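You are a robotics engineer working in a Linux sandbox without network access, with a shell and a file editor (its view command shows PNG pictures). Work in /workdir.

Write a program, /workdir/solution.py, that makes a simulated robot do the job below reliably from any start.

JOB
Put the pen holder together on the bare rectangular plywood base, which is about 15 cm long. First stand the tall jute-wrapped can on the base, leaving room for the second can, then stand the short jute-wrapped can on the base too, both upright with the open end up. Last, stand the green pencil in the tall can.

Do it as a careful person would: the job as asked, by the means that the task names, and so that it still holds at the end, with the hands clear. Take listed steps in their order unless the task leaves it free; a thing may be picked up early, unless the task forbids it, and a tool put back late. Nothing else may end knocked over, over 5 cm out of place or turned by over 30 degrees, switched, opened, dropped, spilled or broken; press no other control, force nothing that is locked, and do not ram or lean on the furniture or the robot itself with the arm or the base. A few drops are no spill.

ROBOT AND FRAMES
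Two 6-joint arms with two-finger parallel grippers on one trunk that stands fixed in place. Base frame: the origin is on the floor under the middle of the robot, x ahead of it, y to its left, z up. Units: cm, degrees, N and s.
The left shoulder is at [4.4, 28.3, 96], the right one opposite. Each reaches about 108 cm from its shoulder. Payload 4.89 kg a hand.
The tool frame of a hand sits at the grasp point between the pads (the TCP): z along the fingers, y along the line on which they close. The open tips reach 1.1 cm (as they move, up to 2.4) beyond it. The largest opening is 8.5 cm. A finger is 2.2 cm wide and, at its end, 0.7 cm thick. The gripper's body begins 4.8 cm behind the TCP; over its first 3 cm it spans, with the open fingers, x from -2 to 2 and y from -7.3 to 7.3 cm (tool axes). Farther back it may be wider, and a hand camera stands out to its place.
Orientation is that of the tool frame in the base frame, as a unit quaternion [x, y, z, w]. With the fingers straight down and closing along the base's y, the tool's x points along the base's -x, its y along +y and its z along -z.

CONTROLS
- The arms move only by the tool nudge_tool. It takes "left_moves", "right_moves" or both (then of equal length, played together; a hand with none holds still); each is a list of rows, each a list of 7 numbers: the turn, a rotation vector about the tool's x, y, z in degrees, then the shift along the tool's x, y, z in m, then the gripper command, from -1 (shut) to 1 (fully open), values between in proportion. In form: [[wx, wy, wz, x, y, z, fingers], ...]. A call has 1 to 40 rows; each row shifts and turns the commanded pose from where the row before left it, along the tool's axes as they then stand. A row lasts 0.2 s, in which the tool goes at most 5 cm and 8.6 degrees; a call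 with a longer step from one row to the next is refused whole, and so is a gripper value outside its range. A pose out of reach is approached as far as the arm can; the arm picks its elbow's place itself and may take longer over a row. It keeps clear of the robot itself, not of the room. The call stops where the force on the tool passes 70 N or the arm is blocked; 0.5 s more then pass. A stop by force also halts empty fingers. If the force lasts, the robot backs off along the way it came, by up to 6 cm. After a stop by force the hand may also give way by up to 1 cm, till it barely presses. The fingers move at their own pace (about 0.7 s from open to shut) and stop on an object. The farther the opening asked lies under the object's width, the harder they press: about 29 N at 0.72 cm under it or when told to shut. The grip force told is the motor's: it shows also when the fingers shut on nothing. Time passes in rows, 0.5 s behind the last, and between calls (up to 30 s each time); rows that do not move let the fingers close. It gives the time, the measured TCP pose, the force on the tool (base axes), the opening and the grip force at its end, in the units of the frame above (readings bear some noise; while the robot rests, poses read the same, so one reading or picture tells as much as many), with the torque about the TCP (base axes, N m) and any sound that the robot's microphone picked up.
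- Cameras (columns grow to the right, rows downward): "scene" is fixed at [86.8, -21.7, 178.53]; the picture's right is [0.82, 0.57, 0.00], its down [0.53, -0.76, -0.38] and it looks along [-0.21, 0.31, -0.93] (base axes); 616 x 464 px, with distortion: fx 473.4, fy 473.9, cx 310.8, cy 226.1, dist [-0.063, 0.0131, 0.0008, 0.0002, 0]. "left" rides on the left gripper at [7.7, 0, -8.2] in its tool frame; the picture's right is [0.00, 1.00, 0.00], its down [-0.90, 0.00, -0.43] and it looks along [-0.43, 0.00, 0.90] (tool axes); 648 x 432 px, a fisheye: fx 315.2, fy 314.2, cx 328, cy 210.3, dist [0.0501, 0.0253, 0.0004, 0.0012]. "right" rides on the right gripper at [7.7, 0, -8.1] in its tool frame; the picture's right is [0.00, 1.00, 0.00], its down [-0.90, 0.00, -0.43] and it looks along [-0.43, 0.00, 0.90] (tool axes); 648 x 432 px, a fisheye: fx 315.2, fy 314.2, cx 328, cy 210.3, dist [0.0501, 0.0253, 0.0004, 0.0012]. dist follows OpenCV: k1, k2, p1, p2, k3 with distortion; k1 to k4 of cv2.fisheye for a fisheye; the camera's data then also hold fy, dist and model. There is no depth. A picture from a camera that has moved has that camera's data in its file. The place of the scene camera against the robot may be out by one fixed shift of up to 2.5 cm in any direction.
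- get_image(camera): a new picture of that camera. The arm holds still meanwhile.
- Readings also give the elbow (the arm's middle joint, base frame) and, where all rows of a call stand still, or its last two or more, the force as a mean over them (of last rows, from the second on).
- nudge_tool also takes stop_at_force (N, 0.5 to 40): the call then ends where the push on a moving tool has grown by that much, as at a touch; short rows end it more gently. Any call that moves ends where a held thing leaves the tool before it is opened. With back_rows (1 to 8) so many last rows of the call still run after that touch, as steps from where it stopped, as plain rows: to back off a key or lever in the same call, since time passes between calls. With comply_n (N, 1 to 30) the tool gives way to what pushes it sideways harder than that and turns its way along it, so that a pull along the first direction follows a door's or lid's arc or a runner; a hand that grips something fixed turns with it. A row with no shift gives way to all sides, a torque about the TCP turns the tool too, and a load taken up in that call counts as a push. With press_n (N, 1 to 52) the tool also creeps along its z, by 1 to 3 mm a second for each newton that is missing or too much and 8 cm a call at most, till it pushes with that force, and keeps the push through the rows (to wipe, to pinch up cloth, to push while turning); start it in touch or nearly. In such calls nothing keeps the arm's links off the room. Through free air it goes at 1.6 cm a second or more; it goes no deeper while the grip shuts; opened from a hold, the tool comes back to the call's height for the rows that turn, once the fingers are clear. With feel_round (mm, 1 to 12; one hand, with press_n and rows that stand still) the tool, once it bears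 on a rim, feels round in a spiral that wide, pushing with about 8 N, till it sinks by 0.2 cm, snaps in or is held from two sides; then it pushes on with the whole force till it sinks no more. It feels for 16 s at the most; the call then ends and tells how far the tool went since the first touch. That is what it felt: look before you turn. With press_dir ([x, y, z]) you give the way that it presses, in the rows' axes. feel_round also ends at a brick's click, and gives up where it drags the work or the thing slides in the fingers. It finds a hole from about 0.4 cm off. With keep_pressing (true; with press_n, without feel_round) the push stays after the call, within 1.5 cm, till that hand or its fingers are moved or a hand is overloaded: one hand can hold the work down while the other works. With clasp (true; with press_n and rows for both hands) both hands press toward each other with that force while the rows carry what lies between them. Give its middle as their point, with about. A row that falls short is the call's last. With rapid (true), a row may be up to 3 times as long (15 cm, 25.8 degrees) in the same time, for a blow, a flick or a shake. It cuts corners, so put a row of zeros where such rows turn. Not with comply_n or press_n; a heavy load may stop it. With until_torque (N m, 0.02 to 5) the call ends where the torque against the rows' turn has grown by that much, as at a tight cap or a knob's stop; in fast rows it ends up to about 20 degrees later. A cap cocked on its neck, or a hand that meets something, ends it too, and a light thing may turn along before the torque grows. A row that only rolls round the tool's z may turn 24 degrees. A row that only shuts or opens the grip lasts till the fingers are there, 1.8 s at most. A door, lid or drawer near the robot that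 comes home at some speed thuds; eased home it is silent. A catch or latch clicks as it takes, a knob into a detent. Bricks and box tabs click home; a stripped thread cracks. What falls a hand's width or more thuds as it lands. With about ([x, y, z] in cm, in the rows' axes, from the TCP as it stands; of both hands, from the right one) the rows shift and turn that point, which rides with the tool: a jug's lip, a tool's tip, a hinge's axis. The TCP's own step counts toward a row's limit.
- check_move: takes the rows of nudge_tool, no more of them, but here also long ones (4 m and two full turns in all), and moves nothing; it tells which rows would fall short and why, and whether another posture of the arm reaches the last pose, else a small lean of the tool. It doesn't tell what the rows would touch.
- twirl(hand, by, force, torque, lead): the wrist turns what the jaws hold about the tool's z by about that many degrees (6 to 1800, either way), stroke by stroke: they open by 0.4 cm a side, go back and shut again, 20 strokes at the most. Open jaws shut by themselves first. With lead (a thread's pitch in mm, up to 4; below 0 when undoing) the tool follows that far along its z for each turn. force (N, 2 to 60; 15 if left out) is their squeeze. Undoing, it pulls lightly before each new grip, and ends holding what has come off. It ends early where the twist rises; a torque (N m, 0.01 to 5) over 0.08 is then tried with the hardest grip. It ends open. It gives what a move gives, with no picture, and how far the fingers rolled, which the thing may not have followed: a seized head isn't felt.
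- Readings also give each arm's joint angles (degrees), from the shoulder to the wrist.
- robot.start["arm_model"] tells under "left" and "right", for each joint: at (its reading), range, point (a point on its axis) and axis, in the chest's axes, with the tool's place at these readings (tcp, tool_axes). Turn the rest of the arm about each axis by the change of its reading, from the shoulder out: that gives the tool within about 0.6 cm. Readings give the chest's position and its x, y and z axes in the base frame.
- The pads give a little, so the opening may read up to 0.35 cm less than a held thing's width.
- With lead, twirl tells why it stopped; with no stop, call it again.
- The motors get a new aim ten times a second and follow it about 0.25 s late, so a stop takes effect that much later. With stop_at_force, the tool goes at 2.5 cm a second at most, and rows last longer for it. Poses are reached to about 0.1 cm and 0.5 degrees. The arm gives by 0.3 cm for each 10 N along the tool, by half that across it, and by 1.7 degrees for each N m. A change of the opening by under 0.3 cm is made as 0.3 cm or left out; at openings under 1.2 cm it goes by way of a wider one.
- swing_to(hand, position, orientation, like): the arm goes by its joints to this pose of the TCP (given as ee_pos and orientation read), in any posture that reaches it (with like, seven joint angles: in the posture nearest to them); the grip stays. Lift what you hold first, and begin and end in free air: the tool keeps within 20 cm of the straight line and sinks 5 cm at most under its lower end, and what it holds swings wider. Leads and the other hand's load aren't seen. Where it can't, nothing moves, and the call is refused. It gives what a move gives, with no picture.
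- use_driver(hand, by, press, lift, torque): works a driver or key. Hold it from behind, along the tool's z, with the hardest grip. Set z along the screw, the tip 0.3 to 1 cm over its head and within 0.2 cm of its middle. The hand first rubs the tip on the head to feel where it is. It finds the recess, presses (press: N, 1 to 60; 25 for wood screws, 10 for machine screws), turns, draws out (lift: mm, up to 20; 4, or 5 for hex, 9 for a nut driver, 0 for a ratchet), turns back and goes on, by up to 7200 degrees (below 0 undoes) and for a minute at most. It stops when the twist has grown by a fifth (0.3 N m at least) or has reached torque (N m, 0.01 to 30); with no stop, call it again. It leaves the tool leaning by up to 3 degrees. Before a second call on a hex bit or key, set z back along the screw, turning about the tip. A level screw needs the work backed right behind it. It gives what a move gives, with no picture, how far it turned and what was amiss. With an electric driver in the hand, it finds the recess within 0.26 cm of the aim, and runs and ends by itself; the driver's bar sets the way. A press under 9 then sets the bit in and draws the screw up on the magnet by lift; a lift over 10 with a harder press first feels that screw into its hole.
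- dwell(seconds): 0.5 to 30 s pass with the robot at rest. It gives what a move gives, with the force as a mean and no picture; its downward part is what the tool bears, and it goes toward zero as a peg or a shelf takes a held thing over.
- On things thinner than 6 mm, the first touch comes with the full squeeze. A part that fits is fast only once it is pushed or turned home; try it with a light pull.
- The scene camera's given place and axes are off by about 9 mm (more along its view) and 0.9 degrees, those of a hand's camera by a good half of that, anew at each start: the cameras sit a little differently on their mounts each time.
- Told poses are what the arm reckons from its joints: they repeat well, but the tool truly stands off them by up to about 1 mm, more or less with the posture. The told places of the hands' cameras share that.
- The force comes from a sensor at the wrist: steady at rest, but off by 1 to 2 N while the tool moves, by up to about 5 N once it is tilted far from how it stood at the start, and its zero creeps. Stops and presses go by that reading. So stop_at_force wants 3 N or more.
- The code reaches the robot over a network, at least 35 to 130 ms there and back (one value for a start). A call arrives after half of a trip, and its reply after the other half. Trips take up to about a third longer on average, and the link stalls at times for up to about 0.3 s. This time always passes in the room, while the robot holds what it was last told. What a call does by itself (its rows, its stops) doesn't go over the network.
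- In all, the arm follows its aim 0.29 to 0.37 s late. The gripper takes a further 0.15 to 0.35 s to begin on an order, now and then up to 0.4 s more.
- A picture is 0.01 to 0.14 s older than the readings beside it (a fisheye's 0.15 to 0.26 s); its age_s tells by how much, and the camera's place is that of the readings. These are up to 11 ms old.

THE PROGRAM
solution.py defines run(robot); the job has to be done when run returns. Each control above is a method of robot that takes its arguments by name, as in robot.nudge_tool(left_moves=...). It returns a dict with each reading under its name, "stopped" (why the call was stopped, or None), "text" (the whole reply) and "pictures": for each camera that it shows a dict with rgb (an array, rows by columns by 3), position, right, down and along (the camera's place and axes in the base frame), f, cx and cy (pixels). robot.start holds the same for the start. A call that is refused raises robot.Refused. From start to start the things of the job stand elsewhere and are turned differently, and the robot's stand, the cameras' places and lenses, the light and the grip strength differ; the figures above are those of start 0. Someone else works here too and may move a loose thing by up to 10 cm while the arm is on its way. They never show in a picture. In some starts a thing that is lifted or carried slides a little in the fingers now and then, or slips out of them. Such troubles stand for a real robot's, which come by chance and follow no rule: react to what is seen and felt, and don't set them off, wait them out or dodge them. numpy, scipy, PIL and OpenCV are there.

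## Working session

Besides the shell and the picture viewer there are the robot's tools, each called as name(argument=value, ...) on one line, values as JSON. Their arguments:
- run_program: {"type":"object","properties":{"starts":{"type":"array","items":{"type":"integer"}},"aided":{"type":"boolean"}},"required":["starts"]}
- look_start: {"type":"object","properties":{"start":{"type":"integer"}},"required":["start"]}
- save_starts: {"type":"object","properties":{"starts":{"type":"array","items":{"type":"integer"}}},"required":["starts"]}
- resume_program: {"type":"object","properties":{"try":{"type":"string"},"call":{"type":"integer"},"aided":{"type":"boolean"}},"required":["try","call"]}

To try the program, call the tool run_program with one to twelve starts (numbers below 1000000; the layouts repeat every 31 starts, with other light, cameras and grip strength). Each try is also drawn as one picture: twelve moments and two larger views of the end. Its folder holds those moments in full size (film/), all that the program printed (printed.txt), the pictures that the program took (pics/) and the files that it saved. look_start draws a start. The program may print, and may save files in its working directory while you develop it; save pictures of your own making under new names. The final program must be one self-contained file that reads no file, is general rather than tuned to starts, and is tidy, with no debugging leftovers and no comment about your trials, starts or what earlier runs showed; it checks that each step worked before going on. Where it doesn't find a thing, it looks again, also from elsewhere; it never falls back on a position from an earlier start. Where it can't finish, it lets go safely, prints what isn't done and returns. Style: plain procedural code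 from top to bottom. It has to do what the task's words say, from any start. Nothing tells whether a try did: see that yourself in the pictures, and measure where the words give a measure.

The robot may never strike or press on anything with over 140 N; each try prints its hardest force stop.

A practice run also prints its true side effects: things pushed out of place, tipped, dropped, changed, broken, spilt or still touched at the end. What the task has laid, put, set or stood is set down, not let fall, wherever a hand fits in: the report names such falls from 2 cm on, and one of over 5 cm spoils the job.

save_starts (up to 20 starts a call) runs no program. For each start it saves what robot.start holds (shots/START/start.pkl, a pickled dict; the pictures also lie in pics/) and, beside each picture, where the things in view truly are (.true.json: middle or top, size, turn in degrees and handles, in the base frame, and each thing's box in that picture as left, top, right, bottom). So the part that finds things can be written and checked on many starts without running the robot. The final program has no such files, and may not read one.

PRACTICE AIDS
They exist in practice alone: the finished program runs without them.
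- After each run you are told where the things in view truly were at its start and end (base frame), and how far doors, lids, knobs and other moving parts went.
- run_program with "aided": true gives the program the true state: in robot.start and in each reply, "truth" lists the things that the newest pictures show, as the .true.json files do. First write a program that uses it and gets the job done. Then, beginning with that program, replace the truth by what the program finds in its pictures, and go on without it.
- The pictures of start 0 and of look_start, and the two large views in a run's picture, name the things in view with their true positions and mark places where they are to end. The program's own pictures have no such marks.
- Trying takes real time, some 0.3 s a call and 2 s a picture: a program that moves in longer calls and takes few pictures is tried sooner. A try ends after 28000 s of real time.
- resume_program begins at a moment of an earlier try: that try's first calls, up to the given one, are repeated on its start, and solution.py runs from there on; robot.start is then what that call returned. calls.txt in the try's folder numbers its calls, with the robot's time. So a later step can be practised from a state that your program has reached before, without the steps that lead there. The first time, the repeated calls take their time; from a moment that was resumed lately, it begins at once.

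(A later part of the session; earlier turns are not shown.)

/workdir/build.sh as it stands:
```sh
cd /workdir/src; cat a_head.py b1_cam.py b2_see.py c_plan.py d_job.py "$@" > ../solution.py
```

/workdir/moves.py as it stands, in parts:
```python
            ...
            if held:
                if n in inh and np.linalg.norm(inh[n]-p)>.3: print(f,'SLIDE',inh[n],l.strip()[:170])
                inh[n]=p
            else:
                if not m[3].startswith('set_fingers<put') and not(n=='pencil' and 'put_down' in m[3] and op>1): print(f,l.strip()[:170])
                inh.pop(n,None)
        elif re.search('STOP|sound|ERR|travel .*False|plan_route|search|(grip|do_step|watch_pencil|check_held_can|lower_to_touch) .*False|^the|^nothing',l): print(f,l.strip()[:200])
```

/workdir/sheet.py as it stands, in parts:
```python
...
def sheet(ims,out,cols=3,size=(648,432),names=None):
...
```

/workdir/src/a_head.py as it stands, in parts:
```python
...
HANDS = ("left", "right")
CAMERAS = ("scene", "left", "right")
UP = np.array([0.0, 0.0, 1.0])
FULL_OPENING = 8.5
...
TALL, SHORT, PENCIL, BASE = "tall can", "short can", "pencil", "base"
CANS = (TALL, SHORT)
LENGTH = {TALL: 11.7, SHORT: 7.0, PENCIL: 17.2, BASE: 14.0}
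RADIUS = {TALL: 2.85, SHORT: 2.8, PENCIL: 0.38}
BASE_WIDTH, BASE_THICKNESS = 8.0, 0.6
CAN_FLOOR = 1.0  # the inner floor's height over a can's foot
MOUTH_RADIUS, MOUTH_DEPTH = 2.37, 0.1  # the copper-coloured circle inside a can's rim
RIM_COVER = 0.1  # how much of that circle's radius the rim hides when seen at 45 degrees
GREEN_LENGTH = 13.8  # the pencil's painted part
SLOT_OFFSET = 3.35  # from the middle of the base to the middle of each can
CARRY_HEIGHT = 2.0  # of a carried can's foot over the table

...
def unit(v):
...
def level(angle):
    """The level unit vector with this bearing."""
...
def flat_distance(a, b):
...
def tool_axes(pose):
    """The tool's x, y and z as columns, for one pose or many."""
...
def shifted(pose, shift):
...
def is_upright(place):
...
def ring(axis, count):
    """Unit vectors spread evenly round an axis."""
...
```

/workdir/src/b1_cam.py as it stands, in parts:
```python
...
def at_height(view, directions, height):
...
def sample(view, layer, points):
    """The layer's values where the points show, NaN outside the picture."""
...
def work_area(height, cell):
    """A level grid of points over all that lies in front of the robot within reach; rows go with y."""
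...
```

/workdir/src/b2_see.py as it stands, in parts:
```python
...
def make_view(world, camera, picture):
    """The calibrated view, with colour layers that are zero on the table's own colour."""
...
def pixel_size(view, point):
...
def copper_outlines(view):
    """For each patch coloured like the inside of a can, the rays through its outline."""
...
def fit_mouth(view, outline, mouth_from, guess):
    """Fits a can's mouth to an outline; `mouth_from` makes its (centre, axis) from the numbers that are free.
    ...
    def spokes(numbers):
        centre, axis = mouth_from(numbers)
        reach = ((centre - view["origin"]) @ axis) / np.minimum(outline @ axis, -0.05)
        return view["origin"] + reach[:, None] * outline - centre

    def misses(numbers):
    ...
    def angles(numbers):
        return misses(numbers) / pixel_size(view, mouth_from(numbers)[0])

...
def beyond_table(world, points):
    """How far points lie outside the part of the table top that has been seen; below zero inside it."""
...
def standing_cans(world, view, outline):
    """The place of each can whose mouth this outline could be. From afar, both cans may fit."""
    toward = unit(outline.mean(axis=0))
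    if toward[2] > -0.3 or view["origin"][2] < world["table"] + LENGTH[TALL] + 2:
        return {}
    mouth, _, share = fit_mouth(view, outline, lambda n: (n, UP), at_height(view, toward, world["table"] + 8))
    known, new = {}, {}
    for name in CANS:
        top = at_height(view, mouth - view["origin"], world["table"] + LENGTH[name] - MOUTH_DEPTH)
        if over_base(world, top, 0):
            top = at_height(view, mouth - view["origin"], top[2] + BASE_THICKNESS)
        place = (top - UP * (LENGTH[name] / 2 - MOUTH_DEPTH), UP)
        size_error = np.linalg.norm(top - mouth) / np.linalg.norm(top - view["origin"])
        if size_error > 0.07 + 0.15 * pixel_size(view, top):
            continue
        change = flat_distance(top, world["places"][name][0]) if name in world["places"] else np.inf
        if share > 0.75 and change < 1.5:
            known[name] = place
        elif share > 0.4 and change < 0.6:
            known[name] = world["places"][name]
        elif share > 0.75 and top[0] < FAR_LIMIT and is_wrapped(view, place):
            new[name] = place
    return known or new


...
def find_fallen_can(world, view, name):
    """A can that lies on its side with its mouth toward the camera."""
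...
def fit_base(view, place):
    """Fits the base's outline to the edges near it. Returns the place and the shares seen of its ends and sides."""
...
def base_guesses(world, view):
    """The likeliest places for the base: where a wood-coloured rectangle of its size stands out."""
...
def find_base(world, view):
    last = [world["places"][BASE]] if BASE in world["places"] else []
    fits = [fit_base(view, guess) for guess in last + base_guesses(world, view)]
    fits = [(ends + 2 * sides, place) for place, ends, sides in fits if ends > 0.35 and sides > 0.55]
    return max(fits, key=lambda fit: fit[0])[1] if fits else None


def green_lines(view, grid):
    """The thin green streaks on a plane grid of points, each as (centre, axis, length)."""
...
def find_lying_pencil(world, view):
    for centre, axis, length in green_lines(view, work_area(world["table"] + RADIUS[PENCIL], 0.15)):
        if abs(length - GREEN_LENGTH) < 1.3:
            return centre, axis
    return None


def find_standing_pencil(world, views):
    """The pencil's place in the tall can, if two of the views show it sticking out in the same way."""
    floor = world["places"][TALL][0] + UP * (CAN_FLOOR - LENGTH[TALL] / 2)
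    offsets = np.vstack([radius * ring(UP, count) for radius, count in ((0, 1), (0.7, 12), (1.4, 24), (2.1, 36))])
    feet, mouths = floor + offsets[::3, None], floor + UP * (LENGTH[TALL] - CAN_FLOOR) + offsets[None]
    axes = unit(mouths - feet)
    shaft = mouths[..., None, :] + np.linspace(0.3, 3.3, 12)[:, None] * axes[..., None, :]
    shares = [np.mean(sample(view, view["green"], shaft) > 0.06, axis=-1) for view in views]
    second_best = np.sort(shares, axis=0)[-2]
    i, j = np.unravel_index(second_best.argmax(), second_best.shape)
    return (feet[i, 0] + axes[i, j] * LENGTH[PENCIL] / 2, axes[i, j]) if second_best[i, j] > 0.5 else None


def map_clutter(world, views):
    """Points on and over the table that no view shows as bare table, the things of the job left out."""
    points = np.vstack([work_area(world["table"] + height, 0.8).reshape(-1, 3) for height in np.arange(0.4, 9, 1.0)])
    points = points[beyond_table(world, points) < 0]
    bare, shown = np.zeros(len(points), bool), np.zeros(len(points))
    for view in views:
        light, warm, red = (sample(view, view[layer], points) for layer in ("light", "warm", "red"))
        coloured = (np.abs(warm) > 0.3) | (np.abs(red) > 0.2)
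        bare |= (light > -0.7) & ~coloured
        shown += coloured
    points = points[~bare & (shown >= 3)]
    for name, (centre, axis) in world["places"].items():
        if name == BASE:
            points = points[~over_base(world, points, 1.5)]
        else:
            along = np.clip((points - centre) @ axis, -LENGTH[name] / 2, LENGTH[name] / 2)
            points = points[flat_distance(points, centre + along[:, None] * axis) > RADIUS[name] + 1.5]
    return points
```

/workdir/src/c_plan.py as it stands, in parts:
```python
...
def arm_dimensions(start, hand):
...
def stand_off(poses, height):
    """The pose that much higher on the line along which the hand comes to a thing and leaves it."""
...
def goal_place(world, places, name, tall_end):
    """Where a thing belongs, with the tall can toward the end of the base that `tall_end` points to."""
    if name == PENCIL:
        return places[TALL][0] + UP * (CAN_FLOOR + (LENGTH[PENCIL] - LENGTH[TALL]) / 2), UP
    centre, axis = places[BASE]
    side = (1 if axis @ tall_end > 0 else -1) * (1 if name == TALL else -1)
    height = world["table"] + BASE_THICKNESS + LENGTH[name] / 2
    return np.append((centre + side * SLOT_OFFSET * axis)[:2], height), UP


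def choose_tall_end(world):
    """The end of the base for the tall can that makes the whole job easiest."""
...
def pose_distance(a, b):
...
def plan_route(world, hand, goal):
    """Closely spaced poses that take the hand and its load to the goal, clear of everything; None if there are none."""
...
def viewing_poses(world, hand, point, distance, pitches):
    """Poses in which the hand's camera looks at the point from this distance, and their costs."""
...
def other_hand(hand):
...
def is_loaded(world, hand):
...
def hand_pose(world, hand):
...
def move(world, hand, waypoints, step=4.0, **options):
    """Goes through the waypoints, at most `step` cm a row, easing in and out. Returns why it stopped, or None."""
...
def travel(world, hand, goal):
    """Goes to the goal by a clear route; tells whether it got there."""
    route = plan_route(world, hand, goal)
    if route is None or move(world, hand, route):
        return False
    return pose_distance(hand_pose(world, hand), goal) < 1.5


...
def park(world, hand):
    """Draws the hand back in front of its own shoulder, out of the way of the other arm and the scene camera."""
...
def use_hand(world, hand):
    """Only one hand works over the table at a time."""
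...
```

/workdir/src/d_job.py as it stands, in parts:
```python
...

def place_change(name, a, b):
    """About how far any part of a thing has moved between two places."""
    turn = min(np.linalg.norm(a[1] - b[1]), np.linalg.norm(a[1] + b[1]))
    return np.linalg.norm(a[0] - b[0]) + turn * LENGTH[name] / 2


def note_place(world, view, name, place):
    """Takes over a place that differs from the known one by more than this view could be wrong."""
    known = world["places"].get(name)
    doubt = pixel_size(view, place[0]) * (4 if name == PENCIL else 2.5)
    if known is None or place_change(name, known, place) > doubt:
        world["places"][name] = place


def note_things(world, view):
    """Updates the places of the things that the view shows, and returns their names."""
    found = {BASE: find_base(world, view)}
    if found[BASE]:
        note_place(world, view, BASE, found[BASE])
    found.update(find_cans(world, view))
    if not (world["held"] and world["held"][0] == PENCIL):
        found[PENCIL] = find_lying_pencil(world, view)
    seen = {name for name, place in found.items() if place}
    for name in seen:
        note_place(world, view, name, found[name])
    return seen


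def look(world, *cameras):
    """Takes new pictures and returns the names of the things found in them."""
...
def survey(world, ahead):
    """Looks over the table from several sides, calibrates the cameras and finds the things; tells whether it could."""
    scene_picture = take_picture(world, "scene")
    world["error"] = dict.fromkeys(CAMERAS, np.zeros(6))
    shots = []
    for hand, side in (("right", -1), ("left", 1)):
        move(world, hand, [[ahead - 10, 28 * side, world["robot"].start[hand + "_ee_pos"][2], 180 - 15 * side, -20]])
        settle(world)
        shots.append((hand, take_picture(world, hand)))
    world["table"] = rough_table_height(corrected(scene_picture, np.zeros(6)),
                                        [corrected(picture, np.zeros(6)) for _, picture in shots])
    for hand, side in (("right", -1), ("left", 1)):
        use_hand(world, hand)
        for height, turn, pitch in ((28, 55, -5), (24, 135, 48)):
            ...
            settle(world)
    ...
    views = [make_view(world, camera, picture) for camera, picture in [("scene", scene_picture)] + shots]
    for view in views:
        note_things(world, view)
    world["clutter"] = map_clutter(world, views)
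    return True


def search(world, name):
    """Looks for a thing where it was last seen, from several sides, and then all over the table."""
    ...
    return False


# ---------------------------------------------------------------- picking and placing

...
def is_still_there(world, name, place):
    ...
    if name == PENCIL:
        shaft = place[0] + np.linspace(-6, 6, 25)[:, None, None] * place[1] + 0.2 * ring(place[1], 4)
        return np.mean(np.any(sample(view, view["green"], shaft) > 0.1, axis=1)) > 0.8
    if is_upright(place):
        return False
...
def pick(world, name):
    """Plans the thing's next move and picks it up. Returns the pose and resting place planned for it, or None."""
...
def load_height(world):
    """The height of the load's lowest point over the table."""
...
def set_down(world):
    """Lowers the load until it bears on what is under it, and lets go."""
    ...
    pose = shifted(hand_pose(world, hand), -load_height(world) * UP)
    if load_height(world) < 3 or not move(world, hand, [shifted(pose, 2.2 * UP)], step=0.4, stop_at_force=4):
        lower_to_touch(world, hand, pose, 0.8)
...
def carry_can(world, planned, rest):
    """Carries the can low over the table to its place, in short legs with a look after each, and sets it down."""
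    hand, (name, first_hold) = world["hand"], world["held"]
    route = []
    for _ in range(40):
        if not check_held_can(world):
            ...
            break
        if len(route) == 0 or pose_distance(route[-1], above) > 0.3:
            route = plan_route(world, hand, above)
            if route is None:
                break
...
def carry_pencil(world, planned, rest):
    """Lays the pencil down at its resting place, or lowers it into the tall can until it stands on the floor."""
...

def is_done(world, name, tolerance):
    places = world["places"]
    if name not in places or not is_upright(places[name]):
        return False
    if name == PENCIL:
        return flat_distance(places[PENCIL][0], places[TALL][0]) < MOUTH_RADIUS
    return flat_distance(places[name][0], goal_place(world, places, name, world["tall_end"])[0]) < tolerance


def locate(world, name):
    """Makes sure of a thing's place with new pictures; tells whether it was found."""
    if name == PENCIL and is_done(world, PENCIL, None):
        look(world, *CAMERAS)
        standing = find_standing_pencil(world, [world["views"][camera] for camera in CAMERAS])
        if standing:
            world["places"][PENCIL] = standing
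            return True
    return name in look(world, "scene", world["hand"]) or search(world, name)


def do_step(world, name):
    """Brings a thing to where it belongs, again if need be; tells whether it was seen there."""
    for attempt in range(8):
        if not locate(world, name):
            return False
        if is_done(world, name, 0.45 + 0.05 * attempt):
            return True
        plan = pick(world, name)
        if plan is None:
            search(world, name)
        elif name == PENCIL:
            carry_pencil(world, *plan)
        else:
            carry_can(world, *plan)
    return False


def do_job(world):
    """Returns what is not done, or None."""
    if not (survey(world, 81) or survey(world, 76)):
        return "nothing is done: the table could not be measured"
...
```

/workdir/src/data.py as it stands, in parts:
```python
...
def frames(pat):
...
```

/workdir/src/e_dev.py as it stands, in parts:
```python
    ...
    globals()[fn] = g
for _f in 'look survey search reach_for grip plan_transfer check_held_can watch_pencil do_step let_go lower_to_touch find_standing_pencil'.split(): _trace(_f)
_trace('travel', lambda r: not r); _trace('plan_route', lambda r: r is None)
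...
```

```bash
cd /workdir; cat > show.py <<'E'
import sys,pickle,cv2,numpy as np
sys.path.insert(0,'/workdir')
from sheet import sheet
ims=[];names=[]
for a in sys.argv[1:]:
    run,ns=a.split(':'); log=pickle.load(open(f'/workdir/runs/{run.replace("_","_start")}/log.pkl','rb'))
    for n in ns.split(','):
        for e in log:
            if e['n']==int(n):
                for c,p in e['pictures'].items(): ims.append(np.ascontiguousarray(p['rgb'][...,::-1])); names.append(f'{run} #{n} {c}')
sheet(ims,'/workdir/pics/s.jpg',names=names,cols=min(3,len(ims)))
E
python show.py 005_0:107,114,117,131 005_1:154,155,156 005_7:34,79; grep "^#\(3[0-6]\|6[1-9]\|7[0-9]\) \|TRUE" runs/005_start7/trace.txt | head -24 | cut -c1-220
```

```text
#31 look (left) -> {'pencil', 'tall can'}  ERR pencil [-0.39  0.32 -0.01]
#34 look (left) -> {'pencil'}  ERR pencil [-0.39  0.32 -0.01]
#36 reach_for (tall can [ 73.44  29.46  87.01 292.5   35.  ]) -> False 
  #60 t=81.7 set_fingers<grip<g<pick<do_step<g<do_job: TRUE tall can ([73.5, 29.6, 83.9], -3.0, 0) [78.0, 89.7] in left [-1.82 -0.08  2.48] open 5.68
  #61 t=83.3 move<grip<g<pick<do_step<g<do_job: TRUE tall can ([73.5, 29.6, 85.8], -3.0, 0) [79.9, 91.6] in left [-1.84 -0.06  2.48] open 5.68
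#61 grip (tall can [ 73.44  29.46  87.01 292.5   35.  ]) -> True ([-1.76  0.    2.58] [ 0.57  0.   -0.82])
#63 look (left) -> {'pencil'}  ERR pencil [-0.39  0.32 -0.01]
#63 check_held_can () -> True ([-1.83  0.01  2.57] [ 0.57  0.   -0.82])
  #64 t=86.4 move<carry_can<do_step<g<do_job: TRUE tall can ([76.6, 27.3, 83.9], 3.0, 0) [78.0, 89.7] in left [-3.39 -0.03  3.84] open 5.64
#66 look (left) -> {'pencil'}  ERR pencil [-0.39  0.32 -0.01]
#66 check_held_can () -> True ([-3.44 -0.    3.92] [ 0.57  0.   -0.82])
#67 lower_to_touch (left [ 76.8   26.75  89.05 292.38  34.88] 0.80) -> True 
  #68 t=91.2 set_fingers<let_go<g<set_down<carry_can<do_step<g<do_job: TRUE tall can ([76.6, 27.3, 83.8], 3.0, 0) [78.0, 89.7] in left [-3.44 -0.03  3.93] open 7.32
#70 let_go (tall can) -> None 
#73 look (scene left) -> {'short can', 'tall can', 'pencil'}  ERR pencil [-0.39  0.32 -0.01]
#73 plan_transfer  -> (0.00 [ 76.58  27.29  86.96 292.5   35.     0.     5.     0.  ] [ 92.17  -5.94  87.61 292.5   35.     0.     5.     0.  ] None) 
#76 look (left) -> {'pencil', 'tall can'}  ERR pencil [-0.39  0.32 -0.01]
#79 look (left) -> {'pencil'}  ERR pencil [-0.39  0.32 -0.01]
  #116 t=145.7 set_fingers<grip<g<pick<do_step<g<do_job: TRUE tall can ([76.6, 27.3, 83.9], 3.0, 0) [78.0, 89.7] in left [-1.75  0.03  2.49] open 5.68
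  #117 t=147.3 move<grip<g<pick<do_step<g<do_job: TRUE tall can ([76.6, 27.3, 85.8], 3.0, 0) [79.9, 91.6] in left [-1.75 -0.01  2.52] open 5.68
  #120 t=150.4 move<carry_can<do_step<g<do_job: TRUE tall can ([79.9, 24.5, 85.8], 3.0, 1) [79.9, 91.7] in left [-1.74 -0.08  2.52] open 5.68
  #123 t=153.7 move<carry_can<do_step<g<do_job: TRUE tall can ([84.2, 20.7, 85.8], 3.0, 0) [80.0, 91.7] in left [-1.78 -0.07  2.56] open 5.68
  #126 t=156.9 move<carry_can<do_step<g<do_job: TRUE tall can ([88.4, 16.9, 85.8], 3.0, 0) [80.0, 91.7] in left [-1.77  0.04  2.56] open 5.68
  #129 t=160.2 move<carry_can<do_step<g<do_job: TRUE tall can ([91.8, 11.3, 85.8], 3.0, 0) [80.0, 91.7] in left [-1.78  0.01  2.54] open 5.68
```

View /workdir/pics/s.jpg

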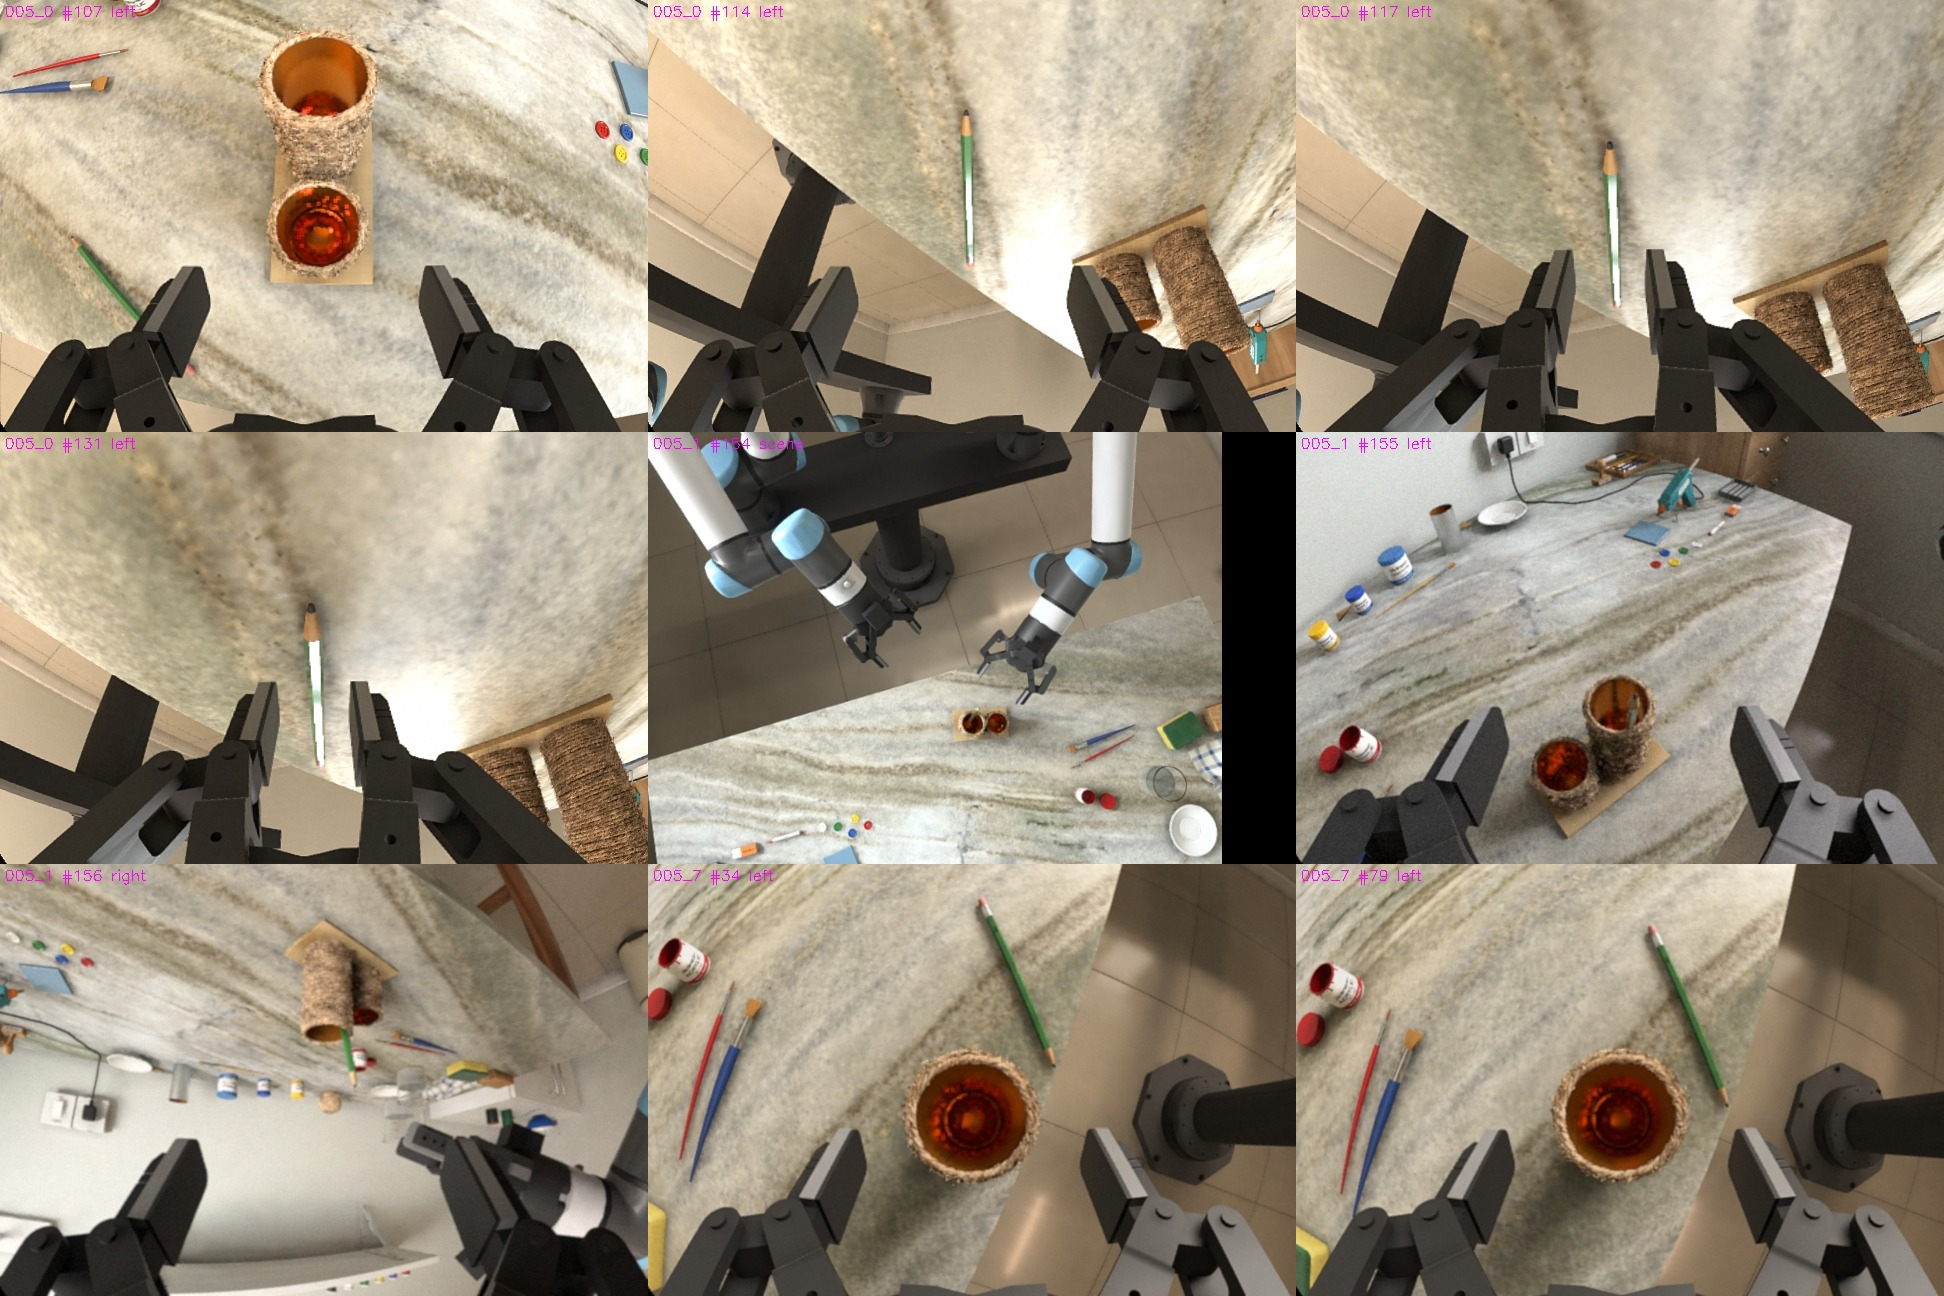

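```bash
cd /workdir/src; cat > t8.py <<'E'
for f in 'a_head b1_cam b2_see c_plan d_job data'.split(): exec(open(f'/workdir/src/{f}.py').read())
ims=[]
for name,w,e,c,v,T in frames('005_start7'):
    if e['n'] in (34,45,79,57):
        world=dict(w,places=e['places'],held=None)
        v=make_view(world,c,e['pictures'][c])
        mask=((v["warm"] > 0.75) & (v["red"] > 0.25))
        im=v['rgb'][...,::-1].copy(); im[mask]=(255,0,0); ims.append(im)
        for o in copper_outlines(v):
            toward=unit(o.mean(0))
            print(e['n'],len(o),fit_mouth(v,o,lambda n:(n,UP),at_height(v,toward,86)),v['origin'],T[TALL]['centre'],standing_cans(world,v,o))
sheet(ims,'/workdir/pics/s.jpg')
E
python t8.py
```

```text
34 311 (array([ 73.04,  30.15, 116.28]), array([0., 0., 1.]), np.float64(1.0)) [ 73.27  29.84 102.9 ] [73.5, 29.6, 83.8] {}
34 152 (array([ 75.61,  30.23, 102.8 ]), array([0., 0., 1.]), np.float64(0.08333333333333333)) [ 73.27  29.84 102.9 ] [73.5, 29.6, 83.8] {}
34 56 (array([111.97,  32.25,  77.82]), array([0., 0., 1.]), np.float64(0.5833333333333334)) [ 73.27  29.84 102.9 ] [73.5, 29.6, 83.8] {}
34 62 (array([120.72,  25.9 ,  74.73]), array([0., 0., 1.]), np.float64(1.0)) [ 73.27  29.84 102.9 ] [73.5, 29.6, 83.8] {}
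45 310 (array([ 73.02,  30.13, 116.26]), array([0., 0., 1.]), np.float64(1.0)) [ 73.26  29.83 102.89] [73.5, 29.6, 83.8] {}
45 154 (array([ 75.59,  30.24, 102.79]), array([0., 0., 1.]), np.float64(0.08333333333333333)) [ 73.26  29.83 102.89] [73.5, 29.6, 83.8] {}
45 54 (array([112.91,  32.37,  77.17]), array([0., 0., 1.]), np.float64(0.5416666666666666)) [ 73.26  29.83 102.89] [73.5, 29.6, 83.8] {}
45 63 (array([120.89,  25.88,  74.61]), array([0., 0., 1.]), np.float64(1.0)) [ 73.26  29.83 102.89] [73.5, 29.6, 83.8] {}
79 312 (array([ 76.29,  27.99, 116.34]), array([0., 0., 1.]), np.float64(1.0)) [ 76.45  27.63 102.93] [76.6, 27.3, 83.8] {}
79 174 (array([ 78.72,  28.31, 102.83]), array([0., 0., 1.]), np.float64(0.041666666666666664)) [ 76.45  27.63 102.93] [76.6, 27.3, 83.8] {}
79 73 (array([108.88,  31.91,  80.18]), array([0., 0., 1.]), np.float64(0.6666666666666666)) [ 76.45  27.63 102.93] [76.6, 27.3, 83.8] {}
79 69 (array([119.5 ,  26.74,  74.74]), array([0., 0., 1.]), np.float64(1.0)) [ 76.45  27.63 102.93] [76.6, 27.3, 83.8] {}
```

View /workdir/pics/s.jpg

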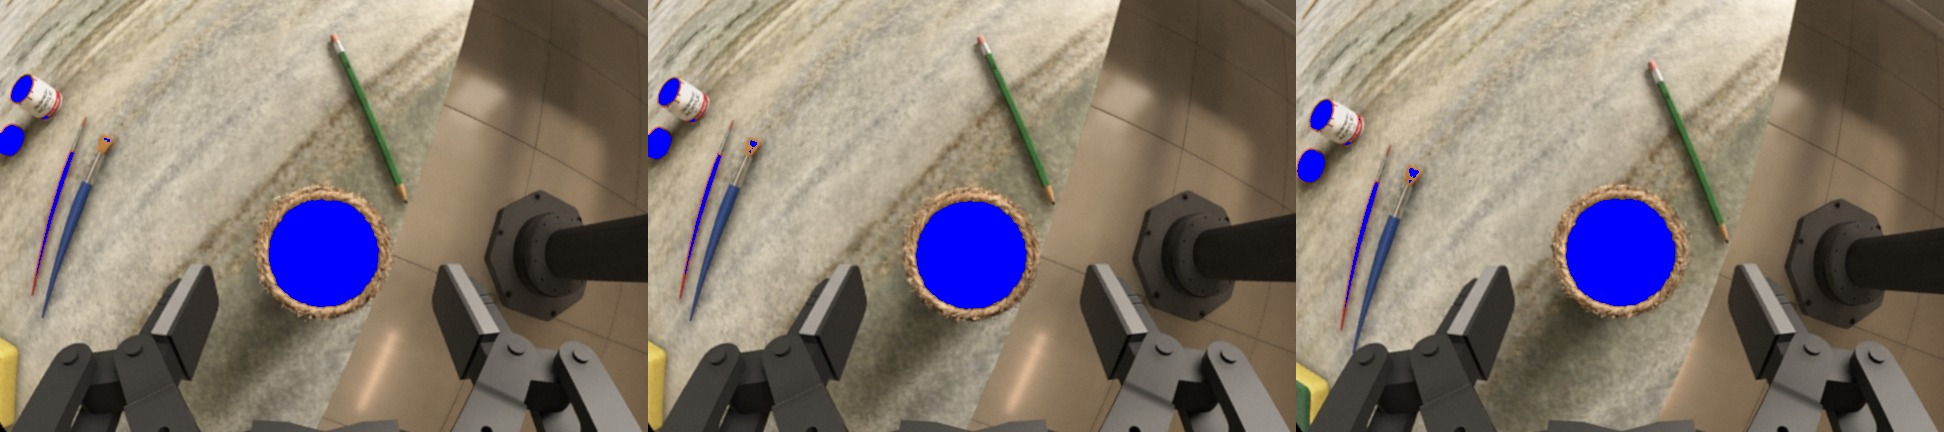

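```bash
cd /workdir/src; cat > t9.py <<'E'
for f in 'a_head b1_cam b2_see c_plan d_job data'.split(): exec(open(f'/workdir/src/{f}.py').read())
R=[];B=[];cur=None
for name,w,e,c,v,T in frames('00[345]_*'):
    if e['n']==0 or PENCIL not in T or BASE not in T: continue
    world=dict(w,places={},held=None)
    v=make_view(world,c,e['pictures'][c])
    t=T[PENCIL]
    if t['centre'][2]<78.6 and name!='005_start0':
        for centre,axis,length in green_lines(v, work_area(world["table"] + RADIUS[PENCIL], 0.15)):
            if abs(length-14)<1.5:
                a=level(float(t['yaw'])); axis=axis*np.sign(axis@a)
                ends=[np.nanmean(sample(v,v['warm'],centre+s*axis*(length/2+np.linspace(.2,.7,6)[:,None]))) for s in (1,-1)]
                R.append([c=='scene',length,(centre-t['centre'])@a,np.cross(centre-t['centre'],a)[2],*ends,pixel_size(v,centre)])
    t=T[BASE]
    for g in base_guesses(world,v):
        p,en,si=fit_base(v,g)
        if en>.35 and si>.55:
            d=place_change(BASE,(p[0]*[1,1,0],p[1]),(np.array(t['centre'])*[1,1,0],level(float(t['yaw']))))
            B.append([c=='scene',d,en,si,pixel_size(v,p[0]),unit(v['origin']-p[0])[2],beyond_table(world,p[0])])
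            if d>.6: print(name,e['n'],c,np.array(B[-1]))
R=np.array(R);B=np.array(B)
for s in (0,1):
    print(np.nanpercentile(R[R[:,0]==s],[0,5,50,95,100],axis=0),np.mean((R[:,4]>R[:,5])[R[:,0]==s]))
    print(np.percentile(B[B[:,0]==s],[0,5,50,95,100],axis=0))
np.save('/tmp/B.npy',B)
E
python t9.py 2>&1 | grep -v Warn | tail -50
```

```text
  ends=[np.nanmean(sample(v,v['warm'],centre+s*axis*(length/2+np.linspace(.2,.7,6)[:,None]))) for s in (1,-1)]
003_start16 35 scene [ 1.   42.62  0.37  0.57  0.23  0.93 11.97]
004_start17 66 left [0.   0.8  0.37 0.7  0.09 0.9  2.36]
004_start7 92 left [  0.     4.55   0.37   0.61   0.1    0.95 -19.34]
004_start8 35 scene [  1.     0.6    0.57   0.56   0.23   0.95 -23.  ]
[[ 0.   12.74 -0.25 -0.24 -0.1  -0.18  0.06]
 [ 0.   13.22  0.02 -0.14  0.17 -0.11  0.07]
 [ 0.   13.5   0.41 -0.02  0.36 -0.05  0.11]
 [ 0.   13.85  0.8   0.07  0.53  0.05  0.18]
 [ 0.   14.    1.1   0.2   0.58  0.15  0.22]] 0.9850746268656716
[[  0.     0.     0.37   0.56   0.06   0.36 -25.05]
 [  0.     0.05   0.49   0.57   0.07   0.62 -24.4 ]
 [  0.     0.14   0.77   0.76   0.11   0.85 -17.33]
 [  0.     0.31   1.     1.     0.18   0.98  -8.93]
 [  0.     4.55   1.     1.     0.21   1.     2.36]]
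[[ 1.   12.86  0.34 -0.16 -0.01 -0.1   0.17]
 [ 1.   12.92  0.35 -0.13  0.11 -0.08  0.19]
 [ 1.   13.2   0.51 -0.02  0.21 -0.03  0.23]
 [ 1.   13.42  0.64  0.06  0.3   0.03  0.25]
 [ 1.   13.48  0.75  0.17  0.36  0.06  0.25]] 1.0
[[  1.     0.03   0.37   0.56   0.17   0.91 -25.16]
 [  1.     0.08   0.49   0.56   0.19   0.91 -24.39]
 [  1.     0.19   0.8    0.67   0.21   0.98 -17.42]
 [  1.     0.48   1.     1.     0.25   1.    -8.97]
 [  1.    42.62   1.     1.     0.27   1.    11.97]]
```

```bash
cd /workdir/src; python - <<'E'
import re
def sub(f,a,b):
    s=open(f).read(); assert s.count(a)==1,(f,a,s.count(a)); open(f,'w').write(s.replace(a,b))
sub('a_head.py','GREEN_LENGTH = 13.8','GREEN_LENGTH = 13.5')
sub('a_head.py','SLOT_OFFSET = 3.35  # from the middle of the base to the middle of each can','SLOT_OFFSET = 3.35  # from the middle of the base to the middle of the tall can')
f='b2_see.py'
sub(f,'reach = ((centre - view["origin"]) @ axis) / np.minimum','reach = min((centre - view["origin"]) @ axis, -0.5) / np.minimum')
sub(f,'''        return misses(numbers) / pixel_size(view, mouth_from(numbers)[0])''','''        return misses(numbers) / max(pixel_size(view, mouth_from(numbers)[0]), 0.005)''')
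sub(f,'''    mouth, _, share = fit_mouth(view, outline, lambda n: (n, UP), at_height(view, toward, world["table"] + 8))
''','''    distance = MOUTH_RADIUS / np.linalg.norm(outline - toward, axis=1).max()
    mouth, _, share = fit_mouth(view, outline, lambda n: (n, UP), view["origin"] + distance * toward)
''')
sub(f,'''    last = [world["places"][BASE]] if BASE in world["places"] else []
    fits = [fit_base(view, guess) for guess in last + base_guesses(world, view)]
    fits = [(ends + 2 * sides, place) for place, ends, sides in fits if ends > 0.35 and sides > 0.55]
    return max(fits, key=lambda fit: fit[0])[1] if fits else None
''','''    """The base's place. One end in sight confirms the known place; a new place takes both."""
    last = [world["places"][BASE]] if BASE in world["places"] else []
    best_score, best = 0, None
    for guess in last + base_guesses(world, view):
        place, ends, sides = fit_base(view, guess)
        needed = 0.42 if last and place_change(BASE, last[0], place) < 1 else 0.6
        if ends > needed and sides > 0.55 and ends + 2 * sides > best_score:
            best_score, best = ends + 2 * sides, place
    return best
''')
sub(f,'if abs(length - GREEN_LENGTH) < 1.3:','if abs(length - GREEN_LENGTH) < 1.0:')
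sub(f,'''def find_standing_pencil(world, views):
    """The pencil's place in the tall can, if two of the views show it sticking out in the same way."""
    floor = world["places"][TALL][0] + UP * (CAN_FLOOR - LENGTH[TALL] / 2)
''','''def shows_lying_pencil(view, place):
    """Whether the pencil's shaft, green or gleaming, lies all along this place."""
    centre, axis = place
    strip = centre + np.linspace(-6, 6, 25)[:, None, None] * axis + np.linspace(-0.45, 0.45, 15)[:, None] * np.cross(UP, axis)
    green, light = sample(view, view["green"], strip), sample(view, view["light"], strip)
    return np.mean((green.max(axis=1) > 0.1) | (np.ptp(light, axis=1) > 0.4)) > 0.8


def find_standing_pencil(world, views, can):
    """The pencil's place in this can, if two of the views show it sticking out in the same way."""
    floor = world["places"][can][0] + UP * (CAN_FLOOR - LENGTH[can] / 2)
''')
sub(f,'floor + UP * (LENGTH[TALL] - CAN_FLOOR) + offsets[None]','floor + UP * (LENGTH[can] - CAN_FLOOR) + offsets[None]')
s=open(f).read(); i=s.index('    points = points[~bare & (shown >= 3)]')
s=s[:i]+'''    return points[~bare & (shown >= 3)]


def apart_from_things(world, points):
    """Those of the points that do not belong to a thing of the job."""
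'''+s[i:].split('\n',1)[1]
s=s.replace('that no view shows as bare table, the things of the job left out.','that no view shows as bare table.')
open(f,'w').write(s)
f='c_plan.py'
sub(f,'''    side = (1 if axis @ tall_end > 0 else -1) * (1 if name == TALL else -1)
    height = world["table"] + BASE_THICKNESS + LENGTH[name] / 2
    return np.append((centre + side * SLOT_OFFSET * axis)[:2], height), UP
''','''    axis, along = axis if axis @ tall_end > 0 else -axis, SLOT_OFFSET
    if name == SHORT:
        along = ((places[TALL][0] - centre) @ axis - RADIUS[TALL] - LENGTH[BASE] / 2) / 2
    return np.append((centre + along * axis)[:2], world["table"] + BASE_THICKNESS + LENGTH[name] / 2), UP
''')
sub(f,'''    route = plan_route(world, hand, goal)
    if route is None or move(world, hand, route):
''','''    route, pose = plan_route(world, hand, goal), hand_pose(world, hand)
    if route is None and not is_loaded(world, hand) and pose[2] < world["table"] + 22:
        move(world, hand, [stand_off(pose, world["table"] + 24 - pose[2])], step=0.5, stop_at_force=6)
        route = plan_route(world, hand, goal)
    if route is None or move(world, hand, route):
''')
f='d_job.py'
s=open(f).read()
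a=s.index('def place_change'); b=s.index('def note_place')
open('a_head.py','a').write(s[a:b]); s=s[:a]+s[b:]; open(f,'w').write(s)
sub(f,'''(4 if name == PENCIL else 2.5)
''','''(4 if name == PENCIL else 2.5) / max(unit(view["origin"] - place[0])[2], 0.2)
''')
sub(f,'''        note_place(world, view, name, found[name])
    return seen''','''        note_place(world, view, name, found[name])
    world["clutter"] = apart_from_things(world, world["clutter"])
    return seen''')
sub(f,'''    for view in views:
        note_things(world, view)
    world["clutter"] = map_clutter(world, views)
''','''    world["clutter"] = map_clutter(world, views)
    for view in views:
        note_things(world, view)
''')
s=open(f).read()
a=s.index('def search'); b=s.index('# ---------------------------------------------------------------- picking')
s=s[:a]+'''def look_from(world, point, side):
    """Looks at a point with a hand's camera, from above or slanting toward this bearing; returns what it found."""
    wanted = -UP if side is None else unit(level(side) - UP)
    best_cost, best = np.inf, None
    for hand in HANDS:
        poses, costs = viewing_poses(world, hand, point, 30, (-20, -5, 10, 25, 40, 55, 70))
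        costs += 40 * np.linalg.norm(tool_axes(poses) @ world["arm"][hand]["camera"][1] - wanted, axis=1)
        if costs.min() < best_cost:
            best_cost, best = costs.min(), (hand, poses[costs.argmin()])
    if best:
        use_hand(world, best[0])
        travel(world, *best)
    return look(world, "scene", world["hand"])


def search(world, name):
    """Looks for a thing where it was last seen, from several sides, and then all over the table."""
    stops = [(spot, None) for spot in ((78, 25), (100, 20), (72, 0), (100, -20), (78, -25))]
    if name in world["places"]:
        stops = [(world["places"][name][0][:2], side) for side in (None, 0, 90, 180, 270)] + stops
    for spot, side in stops:
        if name in look_from(world, np.append(spot, world["table"] + 3), side):
            return True
        fallen = name in CANS and find_fallen_can(world, world["views"][world["hand"]], name)
        if fallen:
            world["places"][name] = fallen
            return True
    return False


def search_cans_for_pencil(world):
    """Looks at the cans from one side after another, until the pencil shows in one of them or on the table."""
    seen = look(world, *CAMERAS)
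    views = [world["views"][camera] for camera in CAMERAS]
    for side in (None, 0, 90, 270, 180):
        if side is not None:
            seen = look_from(world, world["places"][TALL][0] + UP * LENGTH[TALL] / 2, side)
            views.append(world["views"][world["hand"]])
        if PENCIL in seen:
            return True
        standing = find_standing_pencil(world, views, TALL) or find_standing_pencil(world, views, SHORT)
        if standing:
            world["places"][PENCIL] = standing
            return True
    return False


'''+s[b:]
a=s.index('def is_done')
s=s[:a]+'''def is_done(world, name, tolerance):
    places = world["places"]
    if not {BASE, TALL, name} <= set(places) or not is_upright(places[name]):
        return False
    miss = flat_distance(places[name][0], goal_place(world, places, name, world["tall_end"])[0])
    return miss < tolerance + (MOUTH_RADIUS if name == PENCIL else 0)


def locate(world, name):
    """Makes sure of a thing's place with new pictures; tells whether it was found."""
    if name == PENCIL and PENCIL in world["places"] and is_upright(world["places"][PENCIL]):
        found = search_cans_for_pencil(world)
    else:
        found = name in look(world, "scene", world["hand"])
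    if found or search(world, name):
        return True
    world["places"].pop(name, None)
    return False


def do_step(world, name, tolerance):
    """Brings a thing to where it belongs, again if need be; tells whether it was seen there."""
    for attempt in range(10):
        if not locate(world, name):
            print(f"The {name} cannot be found.")
            return False
        if is_done(world, name, min(tolerance + 0.05 * attempt, PLACE_TOLERANCE)):
            return True
        plan = pick(world, name)
        if plan is None:
            search(world, name)
        elif name == PENCIL:
            carry_pencil(world, *plan)
        else:
            carry_can(world, *plan)
    return locate(world, name) and is_done(world, name, PLACE_TOLERANCE)


def do_job(world):
    if not (survey(world, 81) or survey(world, 76)):
        print("The table could not be measured.")
        return
    for name in (BASE, TALL, SHORT, PENCIL):
        if name not in world["places"] and not search(world, name):
            print(f"The {name} cannot be found.")
            return
    world["tall_end"] = choose_tall_end(world)
    for name, tolerance in ((TALL, 0.45), (SHORT, 0.45), (TALL, PLACE_TOLERANCE), (PENCIL, 0)):
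        if not do_step(world, name, tolerance):
            return


def clear_hands(world):
    """Sets down what is still held and draws both arms back from the table."""
    if world["held"]:
        set_down(world)
    for hand in (other_hand(world["hand"]), world["hand"]):
        park(world, hand)


def run(robot):
    world = {
        "robot": robot, "reading": robot.start, "hand": "left", "held": None, "places": {}, "views": {},
        "arm": {hand: arm_dimensions(robot.start, hand) for hand in HANDS}, "clutter": np.zeros((0, 3)),
        "heading": dict.fromkeys(HANDS, 180.0), "opening": dict.fromkeys(HANDS, FULL_OPENING), "tall_end": level(0.0),
    }
    for part in (do_job, clear_hands):
        try:
            part(world)
        except robot.Refused as refusal:
            print("The robot refused a move:", refusal)
    undone = [name for name in (TALL, SHORT, PENCIL) if not is_done(world, name, PLACE_TOLERANCE)]
    if undone:
        print("Not in place:", ", ".join(undone))
    else:
        print("Done: both cans stand on the base and the pencil stands in the tall can.")
'''
open(f,'w').write(s)
sub(f,'''        shaft = place[0] + np.linspace(-6, 6, 25)[:, None, None] * place[1] + 0.2 * ring(place[1], 4)
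        return np.mean(np.any(sample(view, view["green"], shaft) > 0.1, axis=1)) > 0.8
''','''        return is_upright(place) or shows_lying_pencil(view, place)
''')
sub(f,'''    route = []
    for _ in range(40):''','''    route, planned_among = [], {}
    for _ in range(40):''')
sub(f,'''        if len(route) == 0 or pose_distance(route[-1], above) > 0.3:
            route = plan_route(world, hand, above)
''','''        moved = any(place_change(other, place, world["places"][other]) > 1 for other, place in planned_among.items())
        if moved or len(route) == 0 or pose_distance(route[-1], above) > 0.3:
            route, planned_among = plan_route(world, hand, above), dict(world["places"])
''')
sub(f,'''    if load_height(world) < 3 or not move(world, hand, [shifted(pose, 2.2 * UP)]''','''    if load_height(world) < 3 or not move(world, hand, [shifted(pose, 2.6 * UP)]''')
sub('a_head.py','''CARRY_HEIGHT = 2.0''','''PLACE_TOLERANCE = 0.8  # a can that far from its place still stands wholly on the base
CARRY_HEIGHT = 2.0''')
sub('e_dev.py',"'look survey search ","'look survey search search_cans_for_pencil ")
E
tail -12 a_head.py; sh ../build.sh e_dev.py; python -c "import sys; sys.path.insert(0,'/workdir'); import solution"
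cd ..; python - <<'E'
s=open('moves.py').read()
s=s.replace("STOP|sound|ERR|travel .*False|plan_route|search|(grip|do_step|watch_pencil|check_held_can|lower_to_touch) .*False|^the|^nothing","STOP|sound|ERR [bst]|travel .*False|plan_route|search |(grip|reach_for|do_step|watch_pencil|check_held_can|lower_to_touch|for_pencil) .*False|^The|^Not")
s=s.replace("if not m[3].startswith('set_fingers<put') and not(n=='pencil' and 'put_down' in m[3] and op>1): print(f,l.strip()[:170])","if not m[3].startswith('set_fingers<let_go') and not(n=='pencil' and 'let_go' in m[3] and op>1): print(' #'+m[1],'MOVED',m[3][:24],n,m[5],op)")
s=s.replace("print(f,'SLIDE',inh[n],l.strip()[:170])","print(' #'+m[1],'SLIDE',m[3][:24],n,m[5],(p-inh[n]).round(1),op)")
s=s.replace("print(f,l.strip()[:200])","print(' '+re.sub(r'\\{.*\\}|ERR pencil .*?\\]','',l.strip())[:130])")
s=s.replace("    inh={}\n","    inh={}; print(f); errs=set()\n")
s=s.replace("        elif re.search(","        elif 'ERR' in l and not [errs.add(x) for x in re.findall(r'ERR [bst].*?\\]',l) if x not in errs]: pass\n        elif re.search(")
open('moves.py','w').write(s)
E
```

```text
    """Unit vectors spread evenly round an axis."""
    u = unit(np.cross(axis, level(0.0) if abs(axis[2]) > 0.7 else UP))
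    turns = np.linspace(0, 2 * np.pi, count, endpoint=False)[:, None]
    return np.cos(turns) * u + np.sin(turns) * np.cross(axis, u)


def place_change(name, a, b):
    """About how far any part of a thing has moved between two places."""
    turn = min(np.linalg.norm(a[1] - b[1]), np.linalg.norm(a[1] + b[1]))
    return np.linalg.norm(a[0] - b[0]) + turn * LENGTH[name] / 2
```

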